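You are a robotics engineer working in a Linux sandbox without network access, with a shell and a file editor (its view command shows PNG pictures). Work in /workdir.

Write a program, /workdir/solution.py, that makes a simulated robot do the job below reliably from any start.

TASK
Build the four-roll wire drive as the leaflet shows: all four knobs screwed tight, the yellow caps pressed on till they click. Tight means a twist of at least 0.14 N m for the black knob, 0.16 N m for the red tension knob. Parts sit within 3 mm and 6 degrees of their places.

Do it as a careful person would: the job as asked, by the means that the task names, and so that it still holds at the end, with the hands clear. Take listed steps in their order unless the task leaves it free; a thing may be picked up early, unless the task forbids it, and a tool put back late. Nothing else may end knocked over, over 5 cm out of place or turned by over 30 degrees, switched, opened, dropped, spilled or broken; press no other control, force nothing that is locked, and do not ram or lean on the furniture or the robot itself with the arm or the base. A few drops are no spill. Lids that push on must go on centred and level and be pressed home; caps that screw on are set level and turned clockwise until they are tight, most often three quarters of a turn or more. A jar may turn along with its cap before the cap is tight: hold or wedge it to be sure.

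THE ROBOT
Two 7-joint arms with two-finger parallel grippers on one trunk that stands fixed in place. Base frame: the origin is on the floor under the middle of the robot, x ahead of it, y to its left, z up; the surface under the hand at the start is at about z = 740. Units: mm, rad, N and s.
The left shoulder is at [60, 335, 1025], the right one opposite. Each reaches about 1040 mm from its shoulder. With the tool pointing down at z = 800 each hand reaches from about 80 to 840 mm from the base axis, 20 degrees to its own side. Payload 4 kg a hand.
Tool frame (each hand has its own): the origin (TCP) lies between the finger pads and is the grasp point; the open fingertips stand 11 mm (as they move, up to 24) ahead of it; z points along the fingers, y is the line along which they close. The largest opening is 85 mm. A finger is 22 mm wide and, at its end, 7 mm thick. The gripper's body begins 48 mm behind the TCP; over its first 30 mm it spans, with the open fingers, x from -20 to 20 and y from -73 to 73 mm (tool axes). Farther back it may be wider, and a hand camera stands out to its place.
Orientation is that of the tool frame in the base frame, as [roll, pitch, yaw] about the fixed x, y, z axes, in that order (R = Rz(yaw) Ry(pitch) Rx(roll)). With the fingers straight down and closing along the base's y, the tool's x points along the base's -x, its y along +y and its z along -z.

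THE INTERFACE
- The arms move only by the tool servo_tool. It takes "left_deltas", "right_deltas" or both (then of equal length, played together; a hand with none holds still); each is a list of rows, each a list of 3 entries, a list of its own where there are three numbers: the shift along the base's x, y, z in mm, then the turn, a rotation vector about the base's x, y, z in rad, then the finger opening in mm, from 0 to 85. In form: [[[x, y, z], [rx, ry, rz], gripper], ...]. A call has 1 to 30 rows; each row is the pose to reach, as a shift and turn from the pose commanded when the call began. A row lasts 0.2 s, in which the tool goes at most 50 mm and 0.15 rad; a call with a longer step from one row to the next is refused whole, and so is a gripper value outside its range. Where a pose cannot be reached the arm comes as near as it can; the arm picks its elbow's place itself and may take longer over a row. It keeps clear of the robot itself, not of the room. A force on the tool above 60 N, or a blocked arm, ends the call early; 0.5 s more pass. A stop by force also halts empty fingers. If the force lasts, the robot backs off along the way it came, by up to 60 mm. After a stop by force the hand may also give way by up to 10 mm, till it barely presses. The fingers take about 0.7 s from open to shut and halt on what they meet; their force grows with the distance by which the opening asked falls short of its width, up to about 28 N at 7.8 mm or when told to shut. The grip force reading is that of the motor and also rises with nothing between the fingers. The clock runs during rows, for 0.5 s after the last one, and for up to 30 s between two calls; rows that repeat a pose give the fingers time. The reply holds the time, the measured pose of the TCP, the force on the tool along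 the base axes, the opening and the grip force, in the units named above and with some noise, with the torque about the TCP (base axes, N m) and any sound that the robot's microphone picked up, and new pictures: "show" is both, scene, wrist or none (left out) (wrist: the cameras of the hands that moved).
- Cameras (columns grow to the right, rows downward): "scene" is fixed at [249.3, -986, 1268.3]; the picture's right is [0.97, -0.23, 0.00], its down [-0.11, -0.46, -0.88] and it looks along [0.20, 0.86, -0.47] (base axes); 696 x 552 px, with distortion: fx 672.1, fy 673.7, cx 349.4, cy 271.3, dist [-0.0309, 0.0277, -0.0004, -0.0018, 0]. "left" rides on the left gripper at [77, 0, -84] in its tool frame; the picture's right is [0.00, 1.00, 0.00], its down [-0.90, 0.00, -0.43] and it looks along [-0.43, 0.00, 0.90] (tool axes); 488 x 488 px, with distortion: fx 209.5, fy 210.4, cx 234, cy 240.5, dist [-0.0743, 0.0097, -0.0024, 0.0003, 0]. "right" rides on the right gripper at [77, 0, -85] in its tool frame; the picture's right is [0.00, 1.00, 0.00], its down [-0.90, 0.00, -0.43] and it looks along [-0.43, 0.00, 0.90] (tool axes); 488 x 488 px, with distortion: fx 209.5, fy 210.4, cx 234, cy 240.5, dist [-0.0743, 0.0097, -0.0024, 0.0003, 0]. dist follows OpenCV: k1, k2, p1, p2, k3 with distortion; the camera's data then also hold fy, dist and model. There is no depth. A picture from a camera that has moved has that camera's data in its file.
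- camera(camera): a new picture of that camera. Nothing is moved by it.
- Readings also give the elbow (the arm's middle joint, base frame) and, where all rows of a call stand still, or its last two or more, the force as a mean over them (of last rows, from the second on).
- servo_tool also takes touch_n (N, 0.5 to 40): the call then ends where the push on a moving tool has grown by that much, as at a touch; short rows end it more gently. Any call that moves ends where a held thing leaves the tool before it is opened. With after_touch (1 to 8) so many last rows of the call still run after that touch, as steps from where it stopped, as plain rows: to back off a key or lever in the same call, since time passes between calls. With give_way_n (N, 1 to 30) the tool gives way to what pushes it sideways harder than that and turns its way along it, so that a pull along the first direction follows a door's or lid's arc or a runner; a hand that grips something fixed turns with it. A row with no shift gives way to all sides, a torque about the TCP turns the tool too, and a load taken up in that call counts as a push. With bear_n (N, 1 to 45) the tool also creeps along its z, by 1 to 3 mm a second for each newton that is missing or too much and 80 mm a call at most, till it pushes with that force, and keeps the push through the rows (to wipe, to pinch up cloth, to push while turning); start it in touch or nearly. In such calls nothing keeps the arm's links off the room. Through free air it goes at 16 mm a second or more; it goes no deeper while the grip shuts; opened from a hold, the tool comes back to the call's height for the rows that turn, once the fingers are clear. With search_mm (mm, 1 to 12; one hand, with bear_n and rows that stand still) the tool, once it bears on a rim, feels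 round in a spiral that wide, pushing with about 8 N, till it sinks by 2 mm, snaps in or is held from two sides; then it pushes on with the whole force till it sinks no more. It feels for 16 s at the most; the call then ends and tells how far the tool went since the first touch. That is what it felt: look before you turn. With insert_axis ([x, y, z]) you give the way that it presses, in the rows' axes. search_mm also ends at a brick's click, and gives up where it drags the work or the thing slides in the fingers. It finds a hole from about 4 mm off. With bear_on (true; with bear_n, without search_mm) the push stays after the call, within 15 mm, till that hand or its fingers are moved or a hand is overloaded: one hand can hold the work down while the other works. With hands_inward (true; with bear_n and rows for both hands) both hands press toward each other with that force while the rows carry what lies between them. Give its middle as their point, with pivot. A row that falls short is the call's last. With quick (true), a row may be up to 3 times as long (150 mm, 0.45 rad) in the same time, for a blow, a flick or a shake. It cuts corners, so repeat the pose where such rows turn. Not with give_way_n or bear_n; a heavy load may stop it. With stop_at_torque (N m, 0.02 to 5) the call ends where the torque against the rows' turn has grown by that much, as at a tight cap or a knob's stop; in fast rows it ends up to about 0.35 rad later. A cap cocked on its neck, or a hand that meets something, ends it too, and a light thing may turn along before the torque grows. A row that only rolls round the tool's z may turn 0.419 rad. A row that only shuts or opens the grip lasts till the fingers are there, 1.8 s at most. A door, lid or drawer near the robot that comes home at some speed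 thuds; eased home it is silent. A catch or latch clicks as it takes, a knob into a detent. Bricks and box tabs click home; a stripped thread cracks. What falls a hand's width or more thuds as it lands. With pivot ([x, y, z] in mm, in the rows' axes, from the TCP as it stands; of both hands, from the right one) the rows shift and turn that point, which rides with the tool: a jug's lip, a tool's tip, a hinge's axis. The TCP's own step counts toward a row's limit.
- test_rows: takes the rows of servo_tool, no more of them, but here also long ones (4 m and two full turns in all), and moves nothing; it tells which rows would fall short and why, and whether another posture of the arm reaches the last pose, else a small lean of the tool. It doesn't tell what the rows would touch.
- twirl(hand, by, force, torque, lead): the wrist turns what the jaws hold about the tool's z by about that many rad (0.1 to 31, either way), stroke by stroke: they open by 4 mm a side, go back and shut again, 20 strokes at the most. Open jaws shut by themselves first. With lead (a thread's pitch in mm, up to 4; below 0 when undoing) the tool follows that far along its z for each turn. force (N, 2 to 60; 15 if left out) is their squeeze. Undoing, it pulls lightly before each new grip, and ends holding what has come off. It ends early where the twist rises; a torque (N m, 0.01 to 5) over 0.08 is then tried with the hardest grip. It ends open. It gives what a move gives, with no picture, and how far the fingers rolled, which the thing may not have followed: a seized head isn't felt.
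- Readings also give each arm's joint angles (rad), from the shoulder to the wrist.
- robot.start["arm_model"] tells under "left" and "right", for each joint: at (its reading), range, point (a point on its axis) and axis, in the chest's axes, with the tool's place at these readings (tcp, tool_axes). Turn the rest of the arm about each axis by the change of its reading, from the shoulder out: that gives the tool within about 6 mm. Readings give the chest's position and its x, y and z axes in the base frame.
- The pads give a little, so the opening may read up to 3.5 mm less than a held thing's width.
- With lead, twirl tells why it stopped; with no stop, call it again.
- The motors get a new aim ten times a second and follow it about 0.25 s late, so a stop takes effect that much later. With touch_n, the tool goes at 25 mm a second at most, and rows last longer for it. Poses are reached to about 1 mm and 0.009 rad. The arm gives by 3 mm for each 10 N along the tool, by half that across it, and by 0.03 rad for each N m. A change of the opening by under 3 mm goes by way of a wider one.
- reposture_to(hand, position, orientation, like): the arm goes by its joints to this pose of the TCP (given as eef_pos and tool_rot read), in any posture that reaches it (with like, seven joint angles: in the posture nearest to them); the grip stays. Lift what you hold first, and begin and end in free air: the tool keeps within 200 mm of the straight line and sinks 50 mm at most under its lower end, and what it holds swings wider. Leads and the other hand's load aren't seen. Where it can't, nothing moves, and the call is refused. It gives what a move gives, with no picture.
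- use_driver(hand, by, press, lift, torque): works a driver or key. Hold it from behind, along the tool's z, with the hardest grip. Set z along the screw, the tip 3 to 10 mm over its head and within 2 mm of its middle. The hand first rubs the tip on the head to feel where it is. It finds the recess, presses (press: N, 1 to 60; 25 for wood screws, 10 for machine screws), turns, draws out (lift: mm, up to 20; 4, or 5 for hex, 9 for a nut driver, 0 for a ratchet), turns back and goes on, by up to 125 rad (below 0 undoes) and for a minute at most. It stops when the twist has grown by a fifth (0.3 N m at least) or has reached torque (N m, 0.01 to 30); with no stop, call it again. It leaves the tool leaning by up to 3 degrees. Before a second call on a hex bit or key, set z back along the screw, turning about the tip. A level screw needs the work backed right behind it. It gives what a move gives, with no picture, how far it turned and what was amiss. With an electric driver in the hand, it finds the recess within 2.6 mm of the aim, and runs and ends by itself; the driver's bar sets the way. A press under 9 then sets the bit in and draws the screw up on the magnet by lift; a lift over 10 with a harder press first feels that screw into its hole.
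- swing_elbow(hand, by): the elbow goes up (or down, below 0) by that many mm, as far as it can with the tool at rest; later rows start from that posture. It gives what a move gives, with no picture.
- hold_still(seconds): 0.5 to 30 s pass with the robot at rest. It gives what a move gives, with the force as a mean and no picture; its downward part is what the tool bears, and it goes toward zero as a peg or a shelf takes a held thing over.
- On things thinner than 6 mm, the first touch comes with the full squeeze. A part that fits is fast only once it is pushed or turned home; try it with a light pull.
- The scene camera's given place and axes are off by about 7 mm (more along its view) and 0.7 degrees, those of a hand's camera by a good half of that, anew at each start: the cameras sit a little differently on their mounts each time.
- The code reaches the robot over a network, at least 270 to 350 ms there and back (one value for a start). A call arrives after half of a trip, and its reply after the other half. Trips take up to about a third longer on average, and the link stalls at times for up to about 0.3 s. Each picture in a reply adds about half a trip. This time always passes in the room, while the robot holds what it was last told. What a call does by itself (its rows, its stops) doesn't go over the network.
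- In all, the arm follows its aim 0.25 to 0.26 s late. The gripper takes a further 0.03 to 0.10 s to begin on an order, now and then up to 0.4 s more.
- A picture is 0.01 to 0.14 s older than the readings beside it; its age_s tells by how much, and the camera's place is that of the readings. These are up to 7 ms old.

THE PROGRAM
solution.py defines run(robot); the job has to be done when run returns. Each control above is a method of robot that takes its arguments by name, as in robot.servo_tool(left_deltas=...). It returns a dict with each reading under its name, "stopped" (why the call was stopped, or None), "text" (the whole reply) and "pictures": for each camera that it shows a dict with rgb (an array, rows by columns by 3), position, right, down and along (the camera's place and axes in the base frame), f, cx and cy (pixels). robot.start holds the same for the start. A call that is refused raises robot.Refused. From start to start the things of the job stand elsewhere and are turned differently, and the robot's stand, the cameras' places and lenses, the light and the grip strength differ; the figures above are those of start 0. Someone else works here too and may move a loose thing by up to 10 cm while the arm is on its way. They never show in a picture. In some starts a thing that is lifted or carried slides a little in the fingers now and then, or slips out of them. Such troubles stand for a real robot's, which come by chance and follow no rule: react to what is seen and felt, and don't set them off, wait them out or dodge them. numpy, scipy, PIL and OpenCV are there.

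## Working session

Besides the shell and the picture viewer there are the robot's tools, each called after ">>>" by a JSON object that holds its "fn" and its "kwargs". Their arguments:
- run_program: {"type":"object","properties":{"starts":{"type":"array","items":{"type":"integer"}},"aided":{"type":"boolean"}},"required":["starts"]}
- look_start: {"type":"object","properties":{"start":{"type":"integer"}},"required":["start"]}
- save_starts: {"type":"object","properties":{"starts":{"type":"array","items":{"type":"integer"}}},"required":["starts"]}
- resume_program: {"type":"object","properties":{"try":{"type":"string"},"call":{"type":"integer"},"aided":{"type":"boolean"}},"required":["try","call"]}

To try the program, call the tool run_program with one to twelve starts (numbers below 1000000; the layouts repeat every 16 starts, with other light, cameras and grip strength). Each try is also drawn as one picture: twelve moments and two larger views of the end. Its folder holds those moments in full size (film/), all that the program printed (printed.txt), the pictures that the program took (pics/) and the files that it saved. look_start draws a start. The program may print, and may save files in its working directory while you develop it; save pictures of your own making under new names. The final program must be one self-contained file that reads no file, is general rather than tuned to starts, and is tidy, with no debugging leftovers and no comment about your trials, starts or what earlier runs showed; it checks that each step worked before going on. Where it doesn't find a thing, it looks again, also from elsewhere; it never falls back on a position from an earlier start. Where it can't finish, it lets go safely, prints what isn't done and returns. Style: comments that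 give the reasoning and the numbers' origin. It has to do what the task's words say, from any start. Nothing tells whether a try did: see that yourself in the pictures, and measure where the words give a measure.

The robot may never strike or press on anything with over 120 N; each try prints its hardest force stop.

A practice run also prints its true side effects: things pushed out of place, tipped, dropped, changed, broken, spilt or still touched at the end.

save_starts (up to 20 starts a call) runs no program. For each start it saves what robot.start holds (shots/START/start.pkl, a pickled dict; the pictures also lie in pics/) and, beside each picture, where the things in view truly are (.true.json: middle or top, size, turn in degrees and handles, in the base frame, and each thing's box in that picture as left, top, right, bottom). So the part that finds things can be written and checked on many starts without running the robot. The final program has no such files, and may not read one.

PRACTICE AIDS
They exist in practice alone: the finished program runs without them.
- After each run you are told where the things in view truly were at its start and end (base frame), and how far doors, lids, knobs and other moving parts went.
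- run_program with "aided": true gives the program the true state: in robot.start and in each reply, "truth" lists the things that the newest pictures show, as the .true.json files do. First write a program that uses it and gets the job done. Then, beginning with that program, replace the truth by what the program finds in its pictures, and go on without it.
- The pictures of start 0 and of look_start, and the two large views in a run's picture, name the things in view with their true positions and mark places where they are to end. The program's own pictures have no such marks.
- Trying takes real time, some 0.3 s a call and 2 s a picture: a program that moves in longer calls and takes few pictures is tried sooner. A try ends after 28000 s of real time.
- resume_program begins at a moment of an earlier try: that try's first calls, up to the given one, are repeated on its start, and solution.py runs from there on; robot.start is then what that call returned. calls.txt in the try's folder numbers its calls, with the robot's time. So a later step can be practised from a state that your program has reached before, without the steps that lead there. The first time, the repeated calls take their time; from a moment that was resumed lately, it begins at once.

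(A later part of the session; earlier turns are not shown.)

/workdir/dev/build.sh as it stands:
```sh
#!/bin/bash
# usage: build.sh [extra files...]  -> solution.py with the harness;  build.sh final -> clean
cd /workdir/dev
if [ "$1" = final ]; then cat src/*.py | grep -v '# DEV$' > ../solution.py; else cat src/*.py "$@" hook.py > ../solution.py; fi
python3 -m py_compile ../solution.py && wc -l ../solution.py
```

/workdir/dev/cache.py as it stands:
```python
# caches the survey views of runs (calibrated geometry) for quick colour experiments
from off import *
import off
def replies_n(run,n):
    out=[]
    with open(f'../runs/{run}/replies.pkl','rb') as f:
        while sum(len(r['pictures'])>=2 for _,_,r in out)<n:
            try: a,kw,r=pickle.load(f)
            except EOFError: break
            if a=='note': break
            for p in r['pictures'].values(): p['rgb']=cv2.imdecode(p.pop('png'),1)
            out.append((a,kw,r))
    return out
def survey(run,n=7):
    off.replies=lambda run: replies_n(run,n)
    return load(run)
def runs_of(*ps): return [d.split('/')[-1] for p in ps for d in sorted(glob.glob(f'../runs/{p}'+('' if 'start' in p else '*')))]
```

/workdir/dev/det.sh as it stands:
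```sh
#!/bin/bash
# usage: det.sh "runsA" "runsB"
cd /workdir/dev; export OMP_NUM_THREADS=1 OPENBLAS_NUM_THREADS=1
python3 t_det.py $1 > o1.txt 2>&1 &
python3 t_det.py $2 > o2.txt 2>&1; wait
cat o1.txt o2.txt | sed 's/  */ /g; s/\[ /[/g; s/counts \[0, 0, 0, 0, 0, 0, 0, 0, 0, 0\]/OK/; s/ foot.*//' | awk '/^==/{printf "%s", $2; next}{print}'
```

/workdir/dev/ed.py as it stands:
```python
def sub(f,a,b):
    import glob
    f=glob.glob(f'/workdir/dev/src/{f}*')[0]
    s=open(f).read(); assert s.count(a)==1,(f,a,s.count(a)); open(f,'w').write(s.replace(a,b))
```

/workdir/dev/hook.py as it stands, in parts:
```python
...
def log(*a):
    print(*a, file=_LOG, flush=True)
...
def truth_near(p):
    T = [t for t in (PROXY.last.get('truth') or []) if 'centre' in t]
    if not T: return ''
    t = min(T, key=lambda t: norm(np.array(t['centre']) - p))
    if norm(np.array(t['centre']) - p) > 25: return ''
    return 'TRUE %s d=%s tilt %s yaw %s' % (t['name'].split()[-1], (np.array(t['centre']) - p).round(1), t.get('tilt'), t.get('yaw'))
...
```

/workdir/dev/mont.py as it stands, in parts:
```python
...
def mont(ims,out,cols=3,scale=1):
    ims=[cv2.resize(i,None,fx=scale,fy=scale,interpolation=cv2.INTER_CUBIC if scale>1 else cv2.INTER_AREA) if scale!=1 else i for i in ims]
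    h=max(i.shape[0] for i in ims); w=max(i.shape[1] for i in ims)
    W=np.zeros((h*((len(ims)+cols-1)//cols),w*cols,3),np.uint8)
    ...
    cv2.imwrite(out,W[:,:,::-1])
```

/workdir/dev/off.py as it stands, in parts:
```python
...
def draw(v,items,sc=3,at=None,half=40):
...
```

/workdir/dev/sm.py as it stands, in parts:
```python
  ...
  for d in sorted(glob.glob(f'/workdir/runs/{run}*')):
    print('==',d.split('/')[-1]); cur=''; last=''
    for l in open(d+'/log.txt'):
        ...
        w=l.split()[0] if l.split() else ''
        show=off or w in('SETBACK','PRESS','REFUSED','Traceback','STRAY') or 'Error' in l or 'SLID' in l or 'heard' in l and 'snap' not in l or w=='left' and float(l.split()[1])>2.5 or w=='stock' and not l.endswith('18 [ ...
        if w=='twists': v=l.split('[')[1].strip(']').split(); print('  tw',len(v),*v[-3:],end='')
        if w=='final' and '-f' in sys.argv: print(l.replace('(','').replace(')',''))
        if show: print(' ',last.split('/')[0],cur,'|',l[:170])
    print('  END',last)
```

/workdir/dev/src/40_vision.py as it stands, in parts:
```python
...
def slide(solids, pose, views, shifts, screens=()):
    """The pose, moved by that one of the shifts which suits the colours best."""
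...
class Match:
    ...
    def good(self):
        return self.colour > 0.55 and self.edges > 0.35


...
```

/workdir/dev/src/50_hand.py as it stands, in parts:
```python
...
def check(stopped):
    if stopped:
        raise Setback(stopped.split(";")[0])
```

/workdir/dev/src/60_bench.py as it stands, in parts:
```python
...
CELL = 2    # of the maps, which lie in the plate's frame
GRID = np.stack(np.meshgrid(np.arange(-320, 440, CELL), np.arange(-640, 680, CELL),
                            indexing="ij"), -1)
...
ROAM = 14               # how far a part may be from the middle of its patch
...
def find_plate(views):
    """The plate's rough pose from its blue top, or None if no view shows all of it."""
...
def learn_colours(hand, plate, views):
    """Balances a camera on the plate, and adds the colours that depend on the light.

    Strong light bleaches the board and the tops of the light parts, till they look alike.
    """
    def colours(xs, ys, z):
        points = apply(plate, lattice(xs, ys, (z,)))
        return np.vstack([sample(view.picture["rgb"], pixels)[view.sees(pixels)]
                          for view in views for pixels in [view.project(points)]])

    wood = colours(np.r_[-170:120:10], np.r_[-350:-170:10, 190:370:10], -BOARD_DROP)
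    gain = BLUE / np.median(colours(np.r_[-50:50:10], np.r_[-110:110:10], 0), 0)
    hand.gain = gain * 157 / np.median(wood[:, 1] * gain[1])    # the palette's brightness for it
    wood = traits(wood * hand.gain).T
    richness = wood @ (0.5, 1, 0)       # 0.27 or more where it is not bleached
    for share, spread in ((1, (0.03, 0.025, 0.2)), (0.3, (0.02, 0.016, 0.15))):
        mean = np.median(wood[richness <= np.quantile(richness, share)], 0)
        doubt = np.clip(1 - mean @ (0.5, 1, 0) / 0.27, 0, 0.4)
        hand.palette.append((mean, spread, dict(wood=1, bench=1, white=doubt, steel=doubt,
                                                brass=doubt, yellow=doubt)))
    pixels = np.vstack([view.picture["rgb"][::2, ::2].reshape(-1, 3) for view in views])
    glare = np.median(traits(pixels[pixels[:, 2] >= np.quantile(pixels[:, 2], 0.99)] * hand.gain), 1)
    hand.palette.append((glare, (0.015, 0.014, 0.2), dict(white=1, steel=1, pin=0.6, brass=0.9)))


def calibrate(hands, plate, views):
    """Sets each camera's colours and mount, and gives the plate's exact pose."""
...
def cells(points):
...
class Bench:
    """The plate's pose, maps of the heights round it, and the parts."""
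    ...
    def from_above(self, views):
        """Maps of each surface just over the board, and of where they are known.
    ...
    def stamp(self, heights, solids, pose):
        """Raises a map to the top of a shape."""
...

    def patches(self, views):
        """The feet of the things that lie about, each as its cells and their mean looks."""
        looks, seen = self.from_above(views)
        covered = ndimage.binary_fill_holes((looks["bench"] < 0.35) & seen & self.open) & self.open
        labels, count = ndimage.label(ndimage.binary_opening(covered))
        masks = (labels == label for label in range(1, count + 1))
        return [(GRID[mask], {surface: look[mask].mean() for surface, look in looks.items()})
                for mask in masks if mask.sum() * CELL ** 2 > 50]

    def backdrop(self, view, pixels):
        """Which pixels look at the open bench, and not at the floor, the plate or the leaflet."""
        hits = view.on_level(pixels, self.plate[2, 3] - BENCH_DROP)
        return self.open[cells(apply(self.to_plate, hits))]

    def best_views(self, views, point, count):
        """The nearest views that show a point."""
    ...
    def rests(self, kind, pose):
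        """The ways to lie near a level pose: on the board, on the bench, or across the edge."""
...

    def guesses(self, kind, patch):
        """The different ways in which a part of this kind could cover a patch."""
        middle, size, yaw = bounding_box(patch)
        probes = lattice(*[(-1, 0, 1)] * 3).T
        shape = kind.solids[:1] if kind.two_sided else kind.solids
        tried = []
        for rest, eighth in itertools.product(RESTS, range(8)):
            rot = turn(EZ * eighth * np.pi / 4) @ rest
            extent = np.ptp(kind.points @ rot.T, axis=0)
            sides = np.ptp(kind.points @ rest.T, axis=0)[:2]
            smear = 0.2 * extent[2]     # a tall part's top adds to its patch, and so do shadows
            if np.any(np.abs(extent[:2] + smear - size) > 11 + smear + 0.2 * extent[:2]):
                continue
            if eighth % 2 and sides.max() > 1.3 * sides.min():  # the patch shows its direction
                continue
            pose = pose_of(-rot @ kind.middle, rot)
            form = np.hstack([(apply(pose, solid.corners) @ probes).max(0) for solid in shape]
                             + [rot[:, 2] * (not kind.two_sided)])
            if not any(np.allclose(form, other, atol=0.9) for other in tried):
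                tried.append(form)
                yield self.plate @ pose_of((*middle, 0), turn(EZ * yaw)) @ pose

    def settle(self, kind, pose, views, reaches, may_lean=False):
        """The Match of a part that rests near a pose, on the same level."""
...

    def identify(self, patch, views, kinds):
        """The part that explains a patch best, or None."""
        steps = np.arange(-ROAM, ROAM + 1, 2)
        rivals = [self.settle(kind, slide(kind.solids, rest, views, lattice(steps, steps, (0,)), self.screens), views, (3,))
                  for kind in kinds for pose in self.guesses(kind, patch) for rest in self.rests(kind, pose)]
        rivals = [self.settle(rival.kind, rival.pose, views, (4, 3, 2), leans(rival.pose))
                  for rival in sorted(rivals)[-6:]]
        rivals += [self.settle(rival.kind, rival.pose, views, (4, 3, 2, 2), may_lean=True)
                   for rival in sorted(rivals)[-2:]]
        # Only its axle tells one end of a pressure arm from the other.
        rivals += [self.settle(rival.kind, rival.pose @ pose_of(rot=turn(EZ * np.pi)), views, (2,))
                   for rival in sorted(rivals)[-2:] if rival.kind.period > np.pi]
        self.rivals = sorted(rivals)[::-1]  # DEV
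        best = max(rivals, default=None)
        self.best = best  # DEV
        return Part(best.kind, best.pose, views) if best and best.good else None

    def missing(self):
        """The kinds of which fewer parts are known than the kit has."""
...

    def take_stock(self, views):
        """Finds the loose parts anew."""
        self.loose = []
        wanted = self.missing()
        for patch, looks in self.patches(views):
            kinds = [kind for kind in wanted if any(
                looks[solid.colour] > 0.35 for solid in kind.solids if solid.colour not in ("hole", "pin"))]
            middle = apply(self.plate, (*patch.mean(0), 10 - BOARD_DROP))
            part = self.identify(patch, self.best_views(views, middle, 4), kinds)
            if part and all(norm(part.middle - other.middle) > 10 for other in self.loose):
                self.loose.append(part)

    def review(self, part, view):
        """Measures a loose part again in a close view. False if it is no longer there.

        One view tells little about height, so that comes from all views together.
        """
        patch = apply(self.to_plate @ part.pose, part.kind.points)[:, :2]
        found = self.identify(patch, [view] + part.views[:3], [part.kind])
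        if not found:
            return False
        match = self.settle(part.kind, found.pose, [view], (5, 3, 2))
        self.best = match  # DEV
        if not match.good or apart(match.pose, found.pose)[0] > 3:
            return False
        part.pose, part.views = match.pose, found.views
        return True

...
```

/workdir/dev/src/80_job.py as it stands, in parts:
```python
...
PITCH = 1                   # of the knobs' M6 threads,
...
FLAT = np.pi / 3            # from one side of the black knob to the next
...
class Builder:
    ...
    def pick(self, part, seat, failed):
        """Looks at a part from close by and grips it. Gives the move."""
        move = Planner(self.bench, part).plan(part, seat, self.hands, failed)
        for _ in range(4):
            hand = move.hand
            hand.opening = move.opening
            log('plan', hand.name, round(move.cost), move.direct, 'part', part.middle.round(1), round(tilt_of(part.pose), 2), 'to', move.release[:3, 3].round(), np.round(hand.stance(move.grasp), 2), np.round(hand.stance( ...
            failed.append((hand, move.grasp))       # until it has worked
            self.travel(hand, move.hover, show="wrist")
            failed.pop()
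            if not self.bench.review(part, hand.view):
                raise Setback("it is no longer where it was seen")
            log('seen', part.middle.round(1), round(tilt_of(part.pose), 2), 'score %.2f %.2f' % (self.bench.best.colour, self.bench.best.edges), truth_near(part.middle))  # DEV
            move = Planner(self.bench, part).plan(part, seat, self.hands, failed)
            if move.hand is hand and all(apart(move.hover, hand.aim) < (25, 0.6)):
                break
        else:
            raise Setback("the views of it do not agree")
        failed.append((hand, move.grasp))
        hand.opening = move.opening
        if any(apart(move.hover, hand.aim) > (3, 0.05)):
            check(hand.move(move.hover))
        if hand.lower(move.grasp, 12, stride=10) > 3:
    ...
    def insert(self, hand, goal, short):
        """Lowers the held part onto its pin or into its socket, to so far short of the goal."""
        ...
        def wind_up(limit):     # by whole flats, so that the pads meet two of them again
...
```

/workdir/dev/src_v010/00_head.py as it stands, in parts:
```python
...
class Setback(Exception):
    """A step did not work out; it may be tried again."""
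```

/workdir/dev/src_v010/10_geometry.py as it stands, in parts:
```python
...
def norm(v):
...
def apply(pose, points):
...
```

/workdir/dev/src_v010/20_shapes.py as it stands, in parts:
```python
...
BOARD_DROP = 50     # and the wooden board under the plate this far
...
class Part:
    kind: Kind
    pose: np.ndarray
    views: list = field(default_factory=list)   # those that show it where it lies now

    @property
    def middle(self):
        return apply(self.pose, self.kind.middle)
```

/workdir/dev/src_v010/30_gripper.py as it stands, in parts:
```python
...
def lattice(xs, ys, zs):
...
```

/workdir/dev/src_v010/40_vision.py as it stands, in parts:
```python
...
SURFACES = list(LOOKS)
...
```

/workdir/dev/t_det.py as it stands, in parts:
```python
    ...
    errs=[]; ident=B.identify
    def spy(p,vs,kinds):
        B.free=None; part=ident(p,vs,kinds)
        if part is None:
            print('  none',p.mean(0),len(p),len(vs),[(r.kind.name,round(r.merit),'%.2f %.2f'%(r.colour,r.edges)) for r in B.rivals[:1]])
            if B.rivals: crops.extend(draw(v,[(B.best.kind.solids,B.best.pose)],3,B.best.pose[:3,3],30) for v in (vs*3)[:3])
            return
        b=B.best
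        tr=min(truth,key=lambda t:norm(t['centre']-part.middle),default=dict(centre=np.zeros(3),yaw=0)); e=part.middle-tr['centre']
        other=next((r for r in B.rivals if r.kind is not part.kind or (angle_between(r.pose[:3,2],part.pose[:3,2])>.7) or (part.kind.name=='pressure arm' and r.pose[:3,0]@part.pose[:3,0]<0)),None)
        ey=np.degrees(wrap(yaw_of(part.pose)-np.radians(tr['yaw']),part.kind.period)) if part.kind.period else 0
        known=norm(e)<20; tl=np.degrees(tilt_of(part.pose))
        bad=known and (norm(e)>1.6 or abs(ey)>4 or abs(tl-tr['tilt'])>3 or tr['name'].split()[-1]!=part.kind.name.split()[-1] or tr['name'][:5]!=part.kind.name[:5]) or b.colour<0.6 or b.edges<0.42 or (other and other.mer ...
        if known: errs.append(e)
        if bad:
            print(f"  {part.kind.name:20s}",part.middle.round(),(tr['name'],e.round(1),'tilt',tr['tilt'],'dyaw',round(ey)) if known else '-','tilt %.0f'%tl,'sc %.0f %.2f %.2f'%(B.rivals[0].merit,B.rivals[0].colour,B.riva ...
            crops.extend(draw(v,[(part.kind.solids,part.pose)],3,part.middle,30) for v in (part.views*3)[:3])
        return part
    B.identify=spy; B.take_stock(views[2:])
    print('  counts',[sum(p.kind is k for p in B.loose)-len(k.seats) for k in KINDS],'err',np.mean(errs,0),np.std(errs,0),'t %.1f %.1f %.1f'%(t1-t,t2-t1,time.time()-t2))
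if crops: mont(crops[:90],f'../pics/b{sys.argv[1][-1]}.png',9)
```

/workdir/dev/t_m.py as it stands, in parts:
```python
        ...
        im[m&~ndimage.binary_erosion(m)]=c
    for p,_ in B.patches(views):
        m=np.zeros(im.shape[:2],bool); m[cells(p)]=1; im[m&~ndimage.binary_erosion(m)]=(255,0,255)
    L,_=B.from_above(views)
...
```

```bash
cd /workdir/dev; cat > /tmp/e.py <<'E'
import sys,re; sys.path.insert(0,'/workdir/dev')
from ed import sub
s=open('/workdir/dev/src/60_bench.py').read()
a=s.index('    def patches'); b=s.index('    def backdrop')
s=s[:a]+'''    def patches(self, covered):
        """The pieces of a map, each as a mask, that no known part accounts for."""
        heights = self.ground.copy()
        for part in self.loose:
            self.stamp(heights, part.kind.solids, part.pose)
        known = ndimage.binary_dilation(heights > self.ground, iterations=2)
        labels, count = ndimage.label(ndimage.binary_opening(covered & ~known))
        masks = (labels == label for label in range(1, count + 1))
        return sorted((mask for mask in masks if mask.sum() * CELL ** 2 > 50), key=np.sum)[::-1]

'''+s[b:]
a=s.index('    def take_stock'); b=s.index('    def review')
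s=s[:a]+'''    def take_stock(self, views):
        """Finds the loose parts anew, from the patches that their feet cover.

        At first each patch is taken for one whole part. But parts may touch, and
        glare may hide some of one, so what is still missing is sought in the rest.
        """
        self.loose = []
        looks, seen = self.from_above(views)
        covered = ndimage.binary_fill_holes((looks["bench"] < 0.35) & seen & self.open) & self.open
        for whole in (True, False, True):
            wanted = self.missing()
            for mask in self.patches(covered):
                kinds = [kind for kind in wanted if looks[kind.solids[0].colour][mask].mean() > 0.25]
                middle = apply(self.plate, (*GRID[mask].mean(0), 10 - BOARD_DROP))
                part = self.identify(GRID[mask], self.best_views(views, middle, 4), kinds, whole)
                if part and not any(part.overlaps(other) for other in self.loose):
                    self.loose.append(part)

'''+s[b:]
open('/workdir/dev/src/60_bench.py','w').write(s)
sub('60','''    def guesses(self, kind, patch):
        """The different ways in which a part of this kind could cover a patch."""''','''    def guesses(self, kind, patch, whole):
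        """The different ways in which a part of this kind could lie at a patch."""''')
sub('60','''            if np.any(np.abs(extent[:2] + smear - size) > 11 + smear + 0.2 * extent[:2]):
                continue
            if eighth % 2 and sides.max() > 1.3 * sides.min():  # the patch shows its direction
                continue
''','''            misfit = np.any(np.abs(extent[:2] + smear - size) > 11 + smear + 0.2 * extent[:2])
            if whole and (misfit or eighth % 2 and sides.max() > 1.3 * sides.min()):
                continue
''')
sub('60','''    def identify(self, patch, views, kinds):
        """The part that explains a patch best, or None."""
        steps = np.arange(-ROAM, ROAM + 1, 2)
        rivals = [self.settle(kind, slide(kind.solids, rest, views, lattice(steps, steps, (0,)), self.screens), views, (3,))
                  for kind in kinds for pose in self.guesses(kind, patch) for rest in self.rests(kind, pose)]
''','''    def identify(self, patch, views, kinds, whole=True):
        """The part that explains a patch best, as a whole or in some of it, or None."""
        steps = np.arange(-ROAM, ROAM + 1, 2) if whole else np.arange(-36, 37, 3)
        shifts = lattice(steps, steps, (0,))
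        rivals = [self.settle(kind, slide(kind.solids, rest, views, shifts, self.screens), views, (3,))
                  for kind in kinds for pose in self.guesses(kind, patch, whole)
                  for rest in self.rests(kind, pose)]
''')
sub('20','''        return apply(self.pose, self.kind.middle)

''','''        return apply(self.pose, self.kind.middle)

    def overlaps(self, other):
        """Whether its middle lies within 3 mm of the other's outline, seen from above."""
        outline = cv2.convexHull(np.float32(apply(other.pose, other.kind.points)[:, :2]))
        return cv2.pointPolygonTest(outline, self.middle[:2].tolist(), True) > -3

''')
s=open('/workdir/dev/t_det.py').read()
s=s.replace("def spy(p,vs,kinds):","def spy(p,vs,kinds,whole):").replace("part=ident(p,vs,kinds)","part=ident(p,vs,kinds,whole)\n        if not kinds: return")
open('/workdir/dev/t_det.py','w').write(s)
s=open('/workdir/dev/t_m.py').read()
s=s.replace('''    for p,_ in B.patches(views):
        m=np.zeros(im.shape[:2],bool); m[cells(p)]=1; im''','''    L,seen=B.from_above(views)
    for m in B.patches(ndimage.binary_fill_holes((L["bench"] < 0.35) & seen & B.open) & B.open):
        im''')
open('/workdir/dev/t_m.py','w').write(s)
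E
python3 /tmp/e.py; ./det.sh "010_start18 013_start1058 009" 007
```

```text
010_start18 none [-168.84 -279.98] 100 4 [('grooved drive roll', 231, '0.53 0.39')]
 brass wire guide [596. -375. 758.] ('brass wire guide', array([-1. , -0.2, -0.1]), 'tilt', 0, 'dyaw', -4) tilt 0 sc 343 0.73 0.62 next ('yellow axle cap', 117, 90) 4
 none [-168.84 -279.98] 100 4 [('brass pinion', 241, '0.42 0.55')]
 none [-168.84 -279.98] 100 4 [('brass pinion', 14, '0.41 0.26')]
 counts [0, -1, 0, 0, 0, 0, 0, 0, 0, 0] err [-0.62 -0.22 -0.08] [0.33 0.23 0.07] t 1.2 0.7 10.9
013_start1058 brass wire guide [597. -375. 758.] ('brass wire guide', array([-0.3, 0.1, 0.1]), 'tilt', 0, 'dyaw', -5) tilt 0 sc 451 0.80 0.66 next ('yellow axle cap', 131, 0) 4
 none [-178.76 -279.31] 29 4 [('brass wire guide', 253, '0.70 0.26')]
 OK err [-0.02 0.09 0.11] [0.27 0.26 0.05] t 1.1 0.8 11.5
009_start12 pressure arm [390. -422. 767.] ('pressure arm', array([-0.9, 2.1, 0.2]), 'tilt', 0, 'dyaw', 0) tilt 0 sc 2182 0.90 0.83 next ('pressure arm', 2025, 0) 4
 white gear [627. 128. 756.] ('white gear', array([-1. , 1.3, 0.2]), 'tilt', 0, 'dyaw', 0) tilt 0 sc 1549 0.92 0.80 next ('grooved drive roll', 765, 0) 4
 grooved drive roll [627. -127. 756.] ('grooved drive roll', array([-0.6, 1.9, 0.2]), 'tilt', 0, 'dyaw', 0) tilt 0 sc 968 0.87 0.68 next ('black pressure roll', 312, 0) 4
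 brass pinion [370. 65. 756.] ('brass pinion', array([-1.3, 1.2, 0.2]), 'tilt', 0, 'dyaw', 0) tilt 0 sc 1176 0.84 0.77 next ('brass pinion', 424, 90) 4
 grooved drive roll [488. 316. 756.] ('grooved drive roll', array([-1.6, 1.1, 0.2]), 'tilt', 0, 'dyaw', 0) tilt 0 sc 1151 0.87 0.75 next ('grooved drive roll', 788, 145) 4
 black pressure roll [478. -284. 756.] ('black pressure roll', array([-0.8, 1.6, 0.2]), 'tilt', 0, 'dyaw', 0) tilt 0 sc 1079 0.83 0.77 next ('black pressure roll', 504, 90) 4
 black pressure roll [381. 294. 756.] ('black pressure roll', array([-1.5, 1. , 0.2]), 'tilt', 0, 'dyaw', 0) tilt 0 sc 1005 0.82 0.89 next ('black pressure roll', 582, 90) 4
 yellow axle cap [659. -35. 758.] ('yellow axle cap', array([-1. , 1.6, -0. ]), 'tilt', 0, 'dyaw', 0) tilt 0 sc 308 0.84 0.85 next ('yellow axle cap', 265, 180) 4
 brass wire guide [684. -347. 758.] ('brass wire guide', array([-0.7, 1.6, 0.2]), 'tilt', 0, 'dyaw', 0) tilt 0 sc 394 0.80 0.72 next None 3
 brass wire guide [486. 206. 768.] ('brass wire guide', array([-1.3, 1. , 0.2]), 'tilt', 0, 'dyaw', 0) tilt 0 sc 603 0.90 0.74 next ('yellow axle cap', 132, 90) 4
 OK err [-1.01 1.31 0.14] [0.3 0.4 0.05] t 1.1 0.8 11.5
009_start13 OK err [-0.85 0.43 0.33] [0.25 0.18 0.21] t 1.4 1.0 15.3
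009_start15 OK err [0.19 -0.27 -0.19] [0.34 0.29 0.18] t 1.2 0.9 12.8
009_start4 none [153. -205.] 28 3 [('yellow axle cap', -6, '0.32 0.46')]
 OK err [-0.3 -0.43 0.02] [0.36 0.47 0.3 ] t 1.3 1.1 17.1
007_start0 OK err [0.23 0.56 -0.13] [0.26 0.3 0.27] t 1.3 0.8 14.0
007_start1 OK err [0.67 0.26 -0.05] [0.22 0.29 0.07] t 1.2 0.8 10.8
007_start10 OK err [0.35 -0.51 -0.58] [0.11 0.28 0.19] t 1.2 0.9 14.1
007_start11 OK err [-0.05 0.68 0.03] [0.35 0.27 0.13] t 1.4 1.0 9.4
007_start2 pressure arm [706. -345. 767.] ('pressure arm', array([1.6, 0.6, -0.1]), 'tilt', 0, 'dyaw', 0) tilt 0 sc 1860 0.88 0.77 next ('pressure arm', 1709, 0) 3
 OK err [1.03 0.65 -0.1 ] [0.34 0.2 0.05] t 1.3 0.9 13.7
007_start3 none [-217.94 294.14] 71 3 [('yellow axle cap', -6, '0.38 0.46')]
 counts [0, 0, 0, 0, 0, 0, 0, 0, -1, 0] err [-0.25 0.47 0.16] [0.31 0.26 0.05] t 1.4 1.0 14.6
007_start4 none [-213.24 -146.75] 142 4 [('pressure arm', 404, '0.91 0.26')]
 OK err [-0.19 -0.4 0.14] [0.38 0.42 0.29] t 1.4 0.9 18.8
007_start5 grooved drive roll [407. -431. 746.] ('grooved drive roll', array([0.7, 1.5, 0.2]), 'tilt', 0, 'dyaw', 0) tilt 0 sc 1008 0.88 0.76 next ('white wire guide', 459, 90) 4
 white wire guide [740. -290. 760.] - tilt 7 sc 45 0.78 0.37 next ('white wire guide', 22, 95) 1
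 counts [0, 0, 0, 1, 0, 0, 0, 0, 0, 0] err [0.29 1. 0.19] [0.26 0.25 0.31] t 1.3 1.0 17.3
007_start6 black knob [586. -258. 752.] ('black knob', array([-1.4, 1. , 0.1]), 'tilt', 0, 'dyaw', 0) tilt 0 sc 409 0.84 0.50 next None 3
 OK err [-0.05 0.54 0.11] [0.49 0.23 0.06] t 1.3 0.9 11.4
007_start7 OK err [0.64 -0.38 0.09] [0.29 0.28 0.19] t 1.2 0.8 13.9
007_start8 OK err [-0.24 0.05 0.06] [0.3 0.2 0.05] t 1.2 0.8 12.9
007_start9 OK err [-0.28 -0.36 -0.02] [0.18 0.19 0.05] t 1.2 0.8 15.5
```

```bash
cd /workdir/dev; cat > t_x.py <<'E'
from cache import *
crops=[]
for run,c,surf in (('010_start18',(423,-232,756),'brass'),('007_start3',(317,134,752),'black'),('007_start5',(740,-290,760),'white'),('007_start4',(372,-108,758),'white')):
    hands,views,truth=survey(run); views=views[:14]
    P=calibrate(hands,find_plate(views[:2]),views[:14]); views=views[2:]; B=Bench(P,views[:12])
    for h in hands: print(run,*[p[0] for p in h.palette[-3:]])
    c=np.array(c,float); vs=B.best_views(views,c,4)
    for v in (vs*4)[:4]:
        crops.append(draw(v,[],2,c,45)); rgb=v.picture['rgb']
        L=dict(zip(SURFACES,v.layers)); v.picture['rgb']=np.dstack([L[surf],L['bench']//2,L['steel']]); crops.append(draw(v,[],2,c,45)); v.picture['rgb']=rgb
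mont(crops,'../pics/a.png',8)
E
python3 t_x.py
```

```text
010_start18 [0.01 0.14 5.12] [-0.    0.07  5.13] [-0.01  0.02  5.25]
010_start18 [-0.02  0.12  5.12] [-0.03  0.04  5.14] [-0.04  0.02  5.22]
007_start3 [0.16 0.25 5.12] [0.12 0.2  5.15] [0.03 0.06 5.45]
007_start3 [0.16 0.23 5.12] [0.14 0.21 5.17] [0.03 0.04 5.42]
007_start5 [0.16 0.23 5.12] [0.13 0.22 5.19] [0.03 0.02 5.45]
007_start5 [0.17 0.22 5.12] [0.13 0.19 5.22] [0.04 0.02 5.46]
007_start4 [0.13 0.23 5.12] [0.09 0.2  5.19] [0.02 0.01 5.31]
007_start4 [0.09 0.22 5.12] [0.04 0.18 5.22] [-0.02  0.01  5.39]
```

View /workdir/pics/a.png

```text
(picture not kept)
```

```bash
cd /workdir/dev; sed -n '/def identify/,$p' src/60_bench.py
```

```text
    def identify(self, patch, views, kinds, whole=True):
        """The part that explains a patch best, as a whole or in some of it, or None."""
        steps = np.arange(-ROAM, ROAM + 1, 2) if whole else np.arange(-36, 37, 3)
        shifts = lattice(steps, steps, (0,))
        rivals = [self.settle(kind, slide(kind.solids, rest, views, shifts, self.screens), views, (3,))
                  for kind in kinds for pose in self.guesses(kind, patch, whole)
                  for rest in self.rests(kind, pose)]
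        rivals = [self.settle(rival.kind, rival.pose, views, (4, 3, 2), leans(rival.pose))
                  for rival in sorted(rivals)[-6:]]
        rivals += [self.settle(rival.kind, rival.pose, views, (4, 3, 2, 2), may_lean=True)
                   for rival in sorted(rivals)[-2:]]
        # Only its axle tells one end of a pressure arm from the other.
        rivals += [self.settle(rival.kind, rival.pose @ pose_of(rot=turn(EZ * np.pi)), views, (2,))
                   for rival in sorted(rivals)[-2:] if rival.kind.period > np.pi]
        self.rivals = sorted(rivals)[::-1]  # DEV
        best = max(rivals, default=None)
        self.best = best  # DEV
        return Part(best.kind, best.pose, views) if best and best.good else None

    def missing(self):
        """The kinds of which fewer parts are known than the kit has."""
        return [kind for kind in KINDS
                if sum(part.kind is kind for part in self.fitted + self.loose) < len(kind.seats)]

    def take_stock(self, views):
        """Finds the loose parts anew, from the patches that their feet cover.

        At first each patch is taken for one whole part. But parts may touch, and
        glare may hide some of one, so what is still missing is sought in the rest.
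        """
        self.loose = []
        looks, seen = self.from_above(views)
        covered = ndimage.binary_fill_holes((looks["bench"] < 0.35) & seen & self.open) & self.open
        for whole in (True, False, True):
            wanted = self.missing()
            for mask in self.patches(covered):
                kinds = [kind for kind in wanted if looks[kind.solids[0].colour][mask].mean() > 0.25]
                middle = apply(self.plate, (*GRID[mask].mean(0), 10 - BOARD_DROP))
                part = self.identify(GRID[mask], self.best_views(views, middle, 4), kinds, whole)
                if part and not any(part.overlaps(other) for other in self.loose):
                    self.loose.append(part)

    def review(self, part, view):
        """Measures a loose part again in a close view. False if it is no longer there.

        One view tells little about height, so that comes from all views together.
        """
        patch = apply(self.to_plate @ part.pose, part.kind.points)[:, :2]
        found = self.identify(patch, [view] + part.views[:3], [part.kind])
        if not found:
            return False
        match = self.settle(part.kind, found.pose, [view], (5, 3, 2))
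        self.best = match  # DEV
        if not match.good or apart(match.pose, found.pose)[0] > 3:
            return False
        part.pose, part.views = match.pose, found.views
        return True

    def rise(self, part, views):
        """How far a part stands over the seat at its pose; inf if the views do not show it there."""
        kind = part.kind
        screens = [(solid, self.plate) for solid in PLATE[1:]]
        screens += [(solid, other.pose) for other in self.fitted if other is not part
                    for solid in other.kind.solids if solid.colour != "hole"]
        spread = (0.1, 0.1, 5, 0, 0, 0 if kind.period else 0.3)
        pose = fit(kind.solids, part.pose, views, spread, (5, 3, 2, 2), screens=screens)
        self.best = judge(kind, pose, views, screens)  # DEV
        return (pose - part.pose)[2, 3] if judge(kind, pose, views, screens).good else np.inf
```

```bash
cd /workdir/dev; cat > /tmp/e.py <<'E'
import sys,re; sys.path.insert(0,'/workdir/dev')
from ed import sub
sub('60','''        return Part(best.kind, best.pose, views) if best''','''        return Part(best.kind, best.pose, views, best.merit) if best''')
sub('20','''    views: list = field(default_factory=list)   # those that show it where it lies now
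''','''    views: list = field(default_factory=list)   # those that show it where it lies now,
    merit: float = 0                            # and how well
''')
sub('60','''                kinds = [kind for kind in wanted if looks[kind.solids[0].colour][mask].mean() > 0.25]
                middle = apply(self.plate, (*GRID[mask].mean(0), 10 - BOARD_DROP))
                part = self.identify(GRID[mask], self.best_views(views, middle, 4), kinds, whole)
                if part and not any(part.overlaps(other) for other in self.loose):
                    self.loose.append(part)
''','''                colours = {colour for colour in looks if looks[colour][mask].mean() > 0.25}
                kinds = [kind for kind in wanted
                         if any(solid.colour in colours - {"hole", "pin"} for solid in kind.solids)]
                middle = apply(self.plate, (*GRID[mask].mean(0), 10 - BOARD_DROP))
                part = self.identify(GRID[mask], self.best_views(views, middle, 4), kinds, whole)
                if part:
                    self.admit(part)

    def admit(self, new):
        """Adds a loose part. Of two in one place, or more than the kit has, the worst is dropped."""
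        parts, self.loose = self.loose + [new], []
        for part in sorted(parts, key=lambda part: -part.merit):
            if part.kind in self.missing() and not any(map(part.overlaps, self.loose)):
                self.loose.append(part)
''')
sub('60','(0.015, 0.014, 0.2)','(0.02, 0.018, 0.2)')
sub('40','return self.colour > 0.55 and self.edges > 0.35','return self.colour > 0.45 and self.edges > 0.3 and self.colour + self.edges > 1')
s=open('/workdir/dev/t_det.py').read()
s=s.replace("norm(e)>1.6","norm(e)>2.5").replace("abs(ey)>4","abs(ey)>5").replace("'t %.1f %.1f %.1f'%(t1-t,t2-t1,time.time()-t2)","'t %.1f minmerit %.0f'%(time.time()-t2,min(p.merit for p in B.loose))")
open('/workdir/dev/t_det.py','w').write(s)
E
python3 /tmp/e.py; ./det.sh "010_start18 013 009_start4" "007_start3 007_start4 007_start5 007_start2 010_start19 010_start21 010_start22 010_start29 010_start30"
```

```text
010_start18 none [-167.03 -280.47] 132 4 [('brass pinion', 289, '0.45 0.54')]
 none [-167.03 -280.47] 132 4 [('brass pinion', 289, '0.45 0.54')]
 none [-167.03 -280.47] 132 4 [('brass pinion', 289, '0.45 0.54')]
 counts [0, -1, 0, 0, 0, 0, 0, 0, 0, 0] err [-0.62 -0.21 -0.08] [0.33 0.23 0.07] t 18.4 minmerit 132
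013_start1000 OK err [-0.12 0.21 -0.22] [0.38 0.28 0.05] t 16.2 minmerit 298
013_start1010 none [274.87 331.53] 30 1 [('white wire guide', 62, '0.92 0.29')]
 OK err [-0.03 -0.19 0.04] [0.27 0.23 0.12] t 15.4 minmerit 302
013_start1014 none [268. 328.] 29 1 [('brass wire guide', 9, '0.03 0.55')]
 OK err [-0.02 0.66 -0.18] [0.24 0.2 0.06] t 19.4 minmerit 240
013_start1015 OK err [1.03 0.66 0.15] [0.29 0.21 0.2 ] t 18.3 minmerit 255
013_start1022 none [-210.76 -136.95] 21 4 [('yellow axle cap', -15, '0.30 0.40')]
 OK err [-0.02 -0.18 0.96] [0.24 0.26 0.35] t 19.8 minmerit 194
013_start1023 none [-180.03 346.56] 79 4 [('white wire guide', 206, '0.56 0.24')]
 OK err [0.18 -0.57 -0.02] [0.36 0.24 0.18] t 25.1 minmerit 211
013_start1028 OK err [0.67 0.11 -0.05] [0.32 0.29 0.34] t 26.1 minmerit 282
013_start1058 none [-178.76 -279.31] 29 4 [('brass wire guide', 255, '0.70 0.25')]
 OK err [-0. 0.1 0.12] [0.27 0.27 0.05] t 15.7 minmerit 241
009_start4 none [153. -205.] 28 3 [('yellow axle cap', -5, '0.28 0.53')]
 OK err [-0.3 -0.42 0.03] [0.34 0.48 0.29] t 19.5 minmerit 273
007_start3 OK err [-0.27 0.49 0.13] [0.31 0.28 0.14] t 18.7 minmerit 194
007_start4 none [-213.35 -146.78] 141 4 [('pressure arm', 371, '0.90 0.20')]
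 OK err [-0.18 -0.4 0.14] [0.38 0.41 0.29] t 23.9 minmerit 264
007_start5 white wire guide [740. -290. 760.] - tilt 7 sc 46 0.79 0.37 next ('white wire guide', 20, 95) 1
 OK err [0.29 1. 0.18] [0.26 0.25 0.31] t 20.7 minmerit 260
007_start2 OK err [1.04 0.64 -0.09] [0.34 0.21 0.06] t 16.6 minmerit 297
010_start19 OK err [0.03 0.28 0.53] [0.21 0.39 0.13] t 22.7 minmerit 247
010_start21 OK err [-0.22 -0.63 -0.16] [0.18 0.36 0.31] t 25.6 minmerit 289
010_start22 OK err [0.04 0.17 0.04] [0.43 0.29 0.06] t 24.3 minmerit 204
010_start29 OK err [-0.37 1.08 0.57] [0.41 0.23 0.37] t 17.7 minmerit 262
010_start30 OK err [0.42 0.46 0.05] [0.24 0.18 0.13] t 18.7 minmerit 255
```

```bash
cd /workdir/dev; grep -n "stop_at_torque\|=====.*knob\|twists" ../runs/010_start30/log.txt | sed 's/  */ /g' | cut -c1-175 | awk '{$1="";print}' | sed "s/{'stop_at_torque': 0.1}//; s/ j \[.*\]//" | head -60
```

```text
 black knob [425. 35.4 824.1]
 116 348.4s/530 R 15  [424.7, 35.7, 860.9] F [1.4, 1.3, -0.5] Tz 0.01 g 26.4 8.3
 118 359.6s/557 R 15  [424.9, 35.5, 860.6] F [-0.2, -1.7, -0.1] Tz -0.07 g 26.5 8.1
 120 370.7s/585 R 15  [424.6, 35.8, 859.9] F [0.9, -0.4, 0.0] Tz 0.0 g 26.4 8.7
 122 382.0s/609 R 15  [424.6, 35.6, 859.1] F [0.5, -0.7, 0.3] Tz -0.04 g 26.2 9.2
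 124 393.3s/637 R 15  [424.7, 35.3, 857.9] F [2.2, -1.5, 0.0] Tz -0.04 g 26.1 8.6
 126 404.5s/670 R 15  [424.6, 35.6, 857.7] F [-0.1, -0.3, 0.8] Tz -0.02 g 26.1 8.3
 128 413.1s/687 R 15  [424.8, 35.8, 857.0] F [1.4, 0.2, 0.0] Tz -0.09 g 26.3 9.1 ['stopped in row 8 (right hand): the t
 [0.2 0.23 0.18 0.23 0.25 0.3 ]
 black knob [425.1 -54.6 824.1]
 black knob [425.1 -54.6 824.1]
 black knob [425.1 -54.6 824.1]
 159 505.2s/874 R 15  [424.2, -55.3, 859.9] F [1.0, -4.5, 1.0] Tz 0.02 g 26.4 8.9
 161 517.0s/921 R 15  [424.2, -55.4, 860.5] F [1.7, -3.8, 0.0] Tz 0.04 g 26.5 8.8
 163 528.8s/965 R 15  [424.1, -55.5, 859.6] F [3.0, -1.7, -0.1] Tz -0.01 g 26.5 8.8
 165 539.7s/1009 R 15  [424.1, -55.4, 859.1] F [1.3, -2.8, -0.2] Tz -0.01 g 26.4 8.8
 167 550.5s/1052 R 15  [424.0, -55.5, 858.1] F [1.6, -3.4, -0.5] Tz 0.01 g 26.5 9.4
 169 562.4s/1098 R 15  [424.2, -55.1, 857.0] F [3.7, -2.3, -0.1] Tz -0.06 g 26.4 8.9
 171 570.9s/1124 R 15  [424.4, -54.8, 856.7] F [-1.7, -1.4, 0.1] Tz -0.09 g 26.3 8.7 ['stopped in row 8 (right hand): t
 [0.16 0.24 0.16 0.25 0.16 0.29]
 red tension knob [465.9 94.4 812.1]
 190 618.0s/1283 L 15  [466.0, 94.2, 868.1] F [-2.2, -1.3, 0.5] Tz 0.02 g 22.8 8.4
 192 628.8s/1318 L 15  [465.9, 94.3, 868.2] F [-1.0, -0.3, 0.0] Tz 0.03 g 22.5 8.4
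 194 640.0s/1355 L 15  [465.3, 94.3, 867.7] F [-4.3, -0.1, 0.0] Tz 0.03 g 22.7 8.4
 196 651.0s/1389 L 15  [465.6, 94.6, 867.0] F [-1.3, -1.0, 0.2] Tz 0.03 g 22.7 8.3
 198 662.1s/1427 L 15  [465.3, 94.6, 866.6] F [-1.7, 0.4, 0.6] Tz 0.04 g 22.6 8.7
 200 673.2s/1463 L 15  [465.6, 94.3, 865.0] F [-3.5, -0.8, 0.4] Tz 0.02 g 22.9 8.5
 202 682.1s/1486 L 15  [465.0, 94.4, 865.2] F [-0.1, 1.1, 0.4] Tz 0.01 g 23.0 8.7 ['stopped in row 9 (left hand): the
 [0.02 0.07 0.15 0.21 0.24 0.21 0.23 0.25 0.24 0.2 0.23 0.12 0.23 0.23 0.25 0.2 ]
 red tension knob [ 466. -113.6 812.1]
 231 742.5s/1663 L 15  [465.8, -113.9, 867.4] F [-1.5, -0.9, -7.8] Tz -0.03 g 22.7 8.6
 233 754.8s/1687 L 15  [465.8, -113.8, 869.3] F [-4.1, 4.3, 0.2] Tz 0.04 g 23.0 8.6
 235 767.6s/1709 L 15  [465.6, -113.8, 868.9] F [-2.1, 0.4, -1.1] Tz 0.03 g 22.7 8.7
 237 780.2s/1730 L 15  [466.1, -114.0, 867.7] F [-0.6, -0.3, -0.5] Tz -0.02 g 23.1 8.5
 239 792.8s/1753 L 15  [465.4, -113.7, 868.0] F [-1.0, 1.2, 2.2] Tz -0.02 g 23.0 9.1
 241 804.6s/1775 L 15  [465.4, -113.6, 866.0] F [-0.6, 0.5, 3.0] Tz 0.01 g 22.2 9.0
 243 814.3s/1795 L 15  [465.7, -113.9, 865.2] F [1.0, -0.6, -0.1] Tz -0.03 g 22.6 8.9 ['stopped in row 9 (left hand):
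 [0.07 0.14 0.13 0.17 0.16 0.15 0.21 0.16 0.22 0.21 0.22 0.24 0.19 0.2 0.2 0.17]
```

```bash
cd /workdir/dev; cat > /tmp/e.py <<'E'
import sys,re; sys.path.insert(0,'/workdir/dev')
from ed import sub
sub('60','/ 0.27, 0, 0.4)','/ 0.27, 0, 0.5)')
sub('80','''            failed.pop()
            if not self.bench.review(part, hand.view):
                raise Setback("it is no longer where it was seen")
''','''            if not self.bench.review(part, hand.view):
                log('review', self.bench.best and '%.2f %.2f' % (self.bench.best.colour, self.bench.best.edges), truth_near(part.middle))  # DEV
                raise Setback("it is no longer where it was seen")
            failed.pop()
''')
sub('80','''            if stopped:
                wind_up(FLAT)''','''            if stopped or sink < PITCH / 2:     # a weak grip may slip without a stop
                wind_up(FLAT)''')
s=open('/workdir/dev/sm.py').read()
s=s.replace("'STRAY')","'STRAY','review')").replace("l[:170]","l[:140]").replace("if show: print","if show and (cnt:=cnt+1)<25: print").replace("cur=''; last=''","cur=''; last=''; cnt=0").replace("float(l.split()[4])<0.4","float(l.split()[4])<0.33")
open('/workdir/dev/sm.py','w').write(s)
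E
python3 /tmp/e.py; ./det.sh "010_start18" "013_start1058 013_start1023"; ./build.sh
```

```text
010_start18 brass pinion [422. -232. 756.] ('brass pinion', array([-0.6, 0.1, -0.1]), 'tilt', 0, 'dyaw', 0) tilt 0 sc 365 0.48 0.54 next ('grooved drive roll', 334, 12) 4
 OK err [-0.61 -0.19 -0.08] [0.31 0.24 0.06] t 19.5 minmerit 135
013_start1058 none [-178.76 -279.31] 29 4 [('brass wire guide', 261, '0.71 0.25')]
 OK err [-0.01 0.09 0.12] [0.27 0.26 0.06] t 18.2 minmerit 242
013_start1023 none [-180.03 346.56] 79 4 [('white wire guide', 206, '0.56 0.24')]
 OK err [0.18 -0.57 -0.02] [0.36 0.24 0.18] t 19.9 minmerit 211
1708 ../solution.py
```

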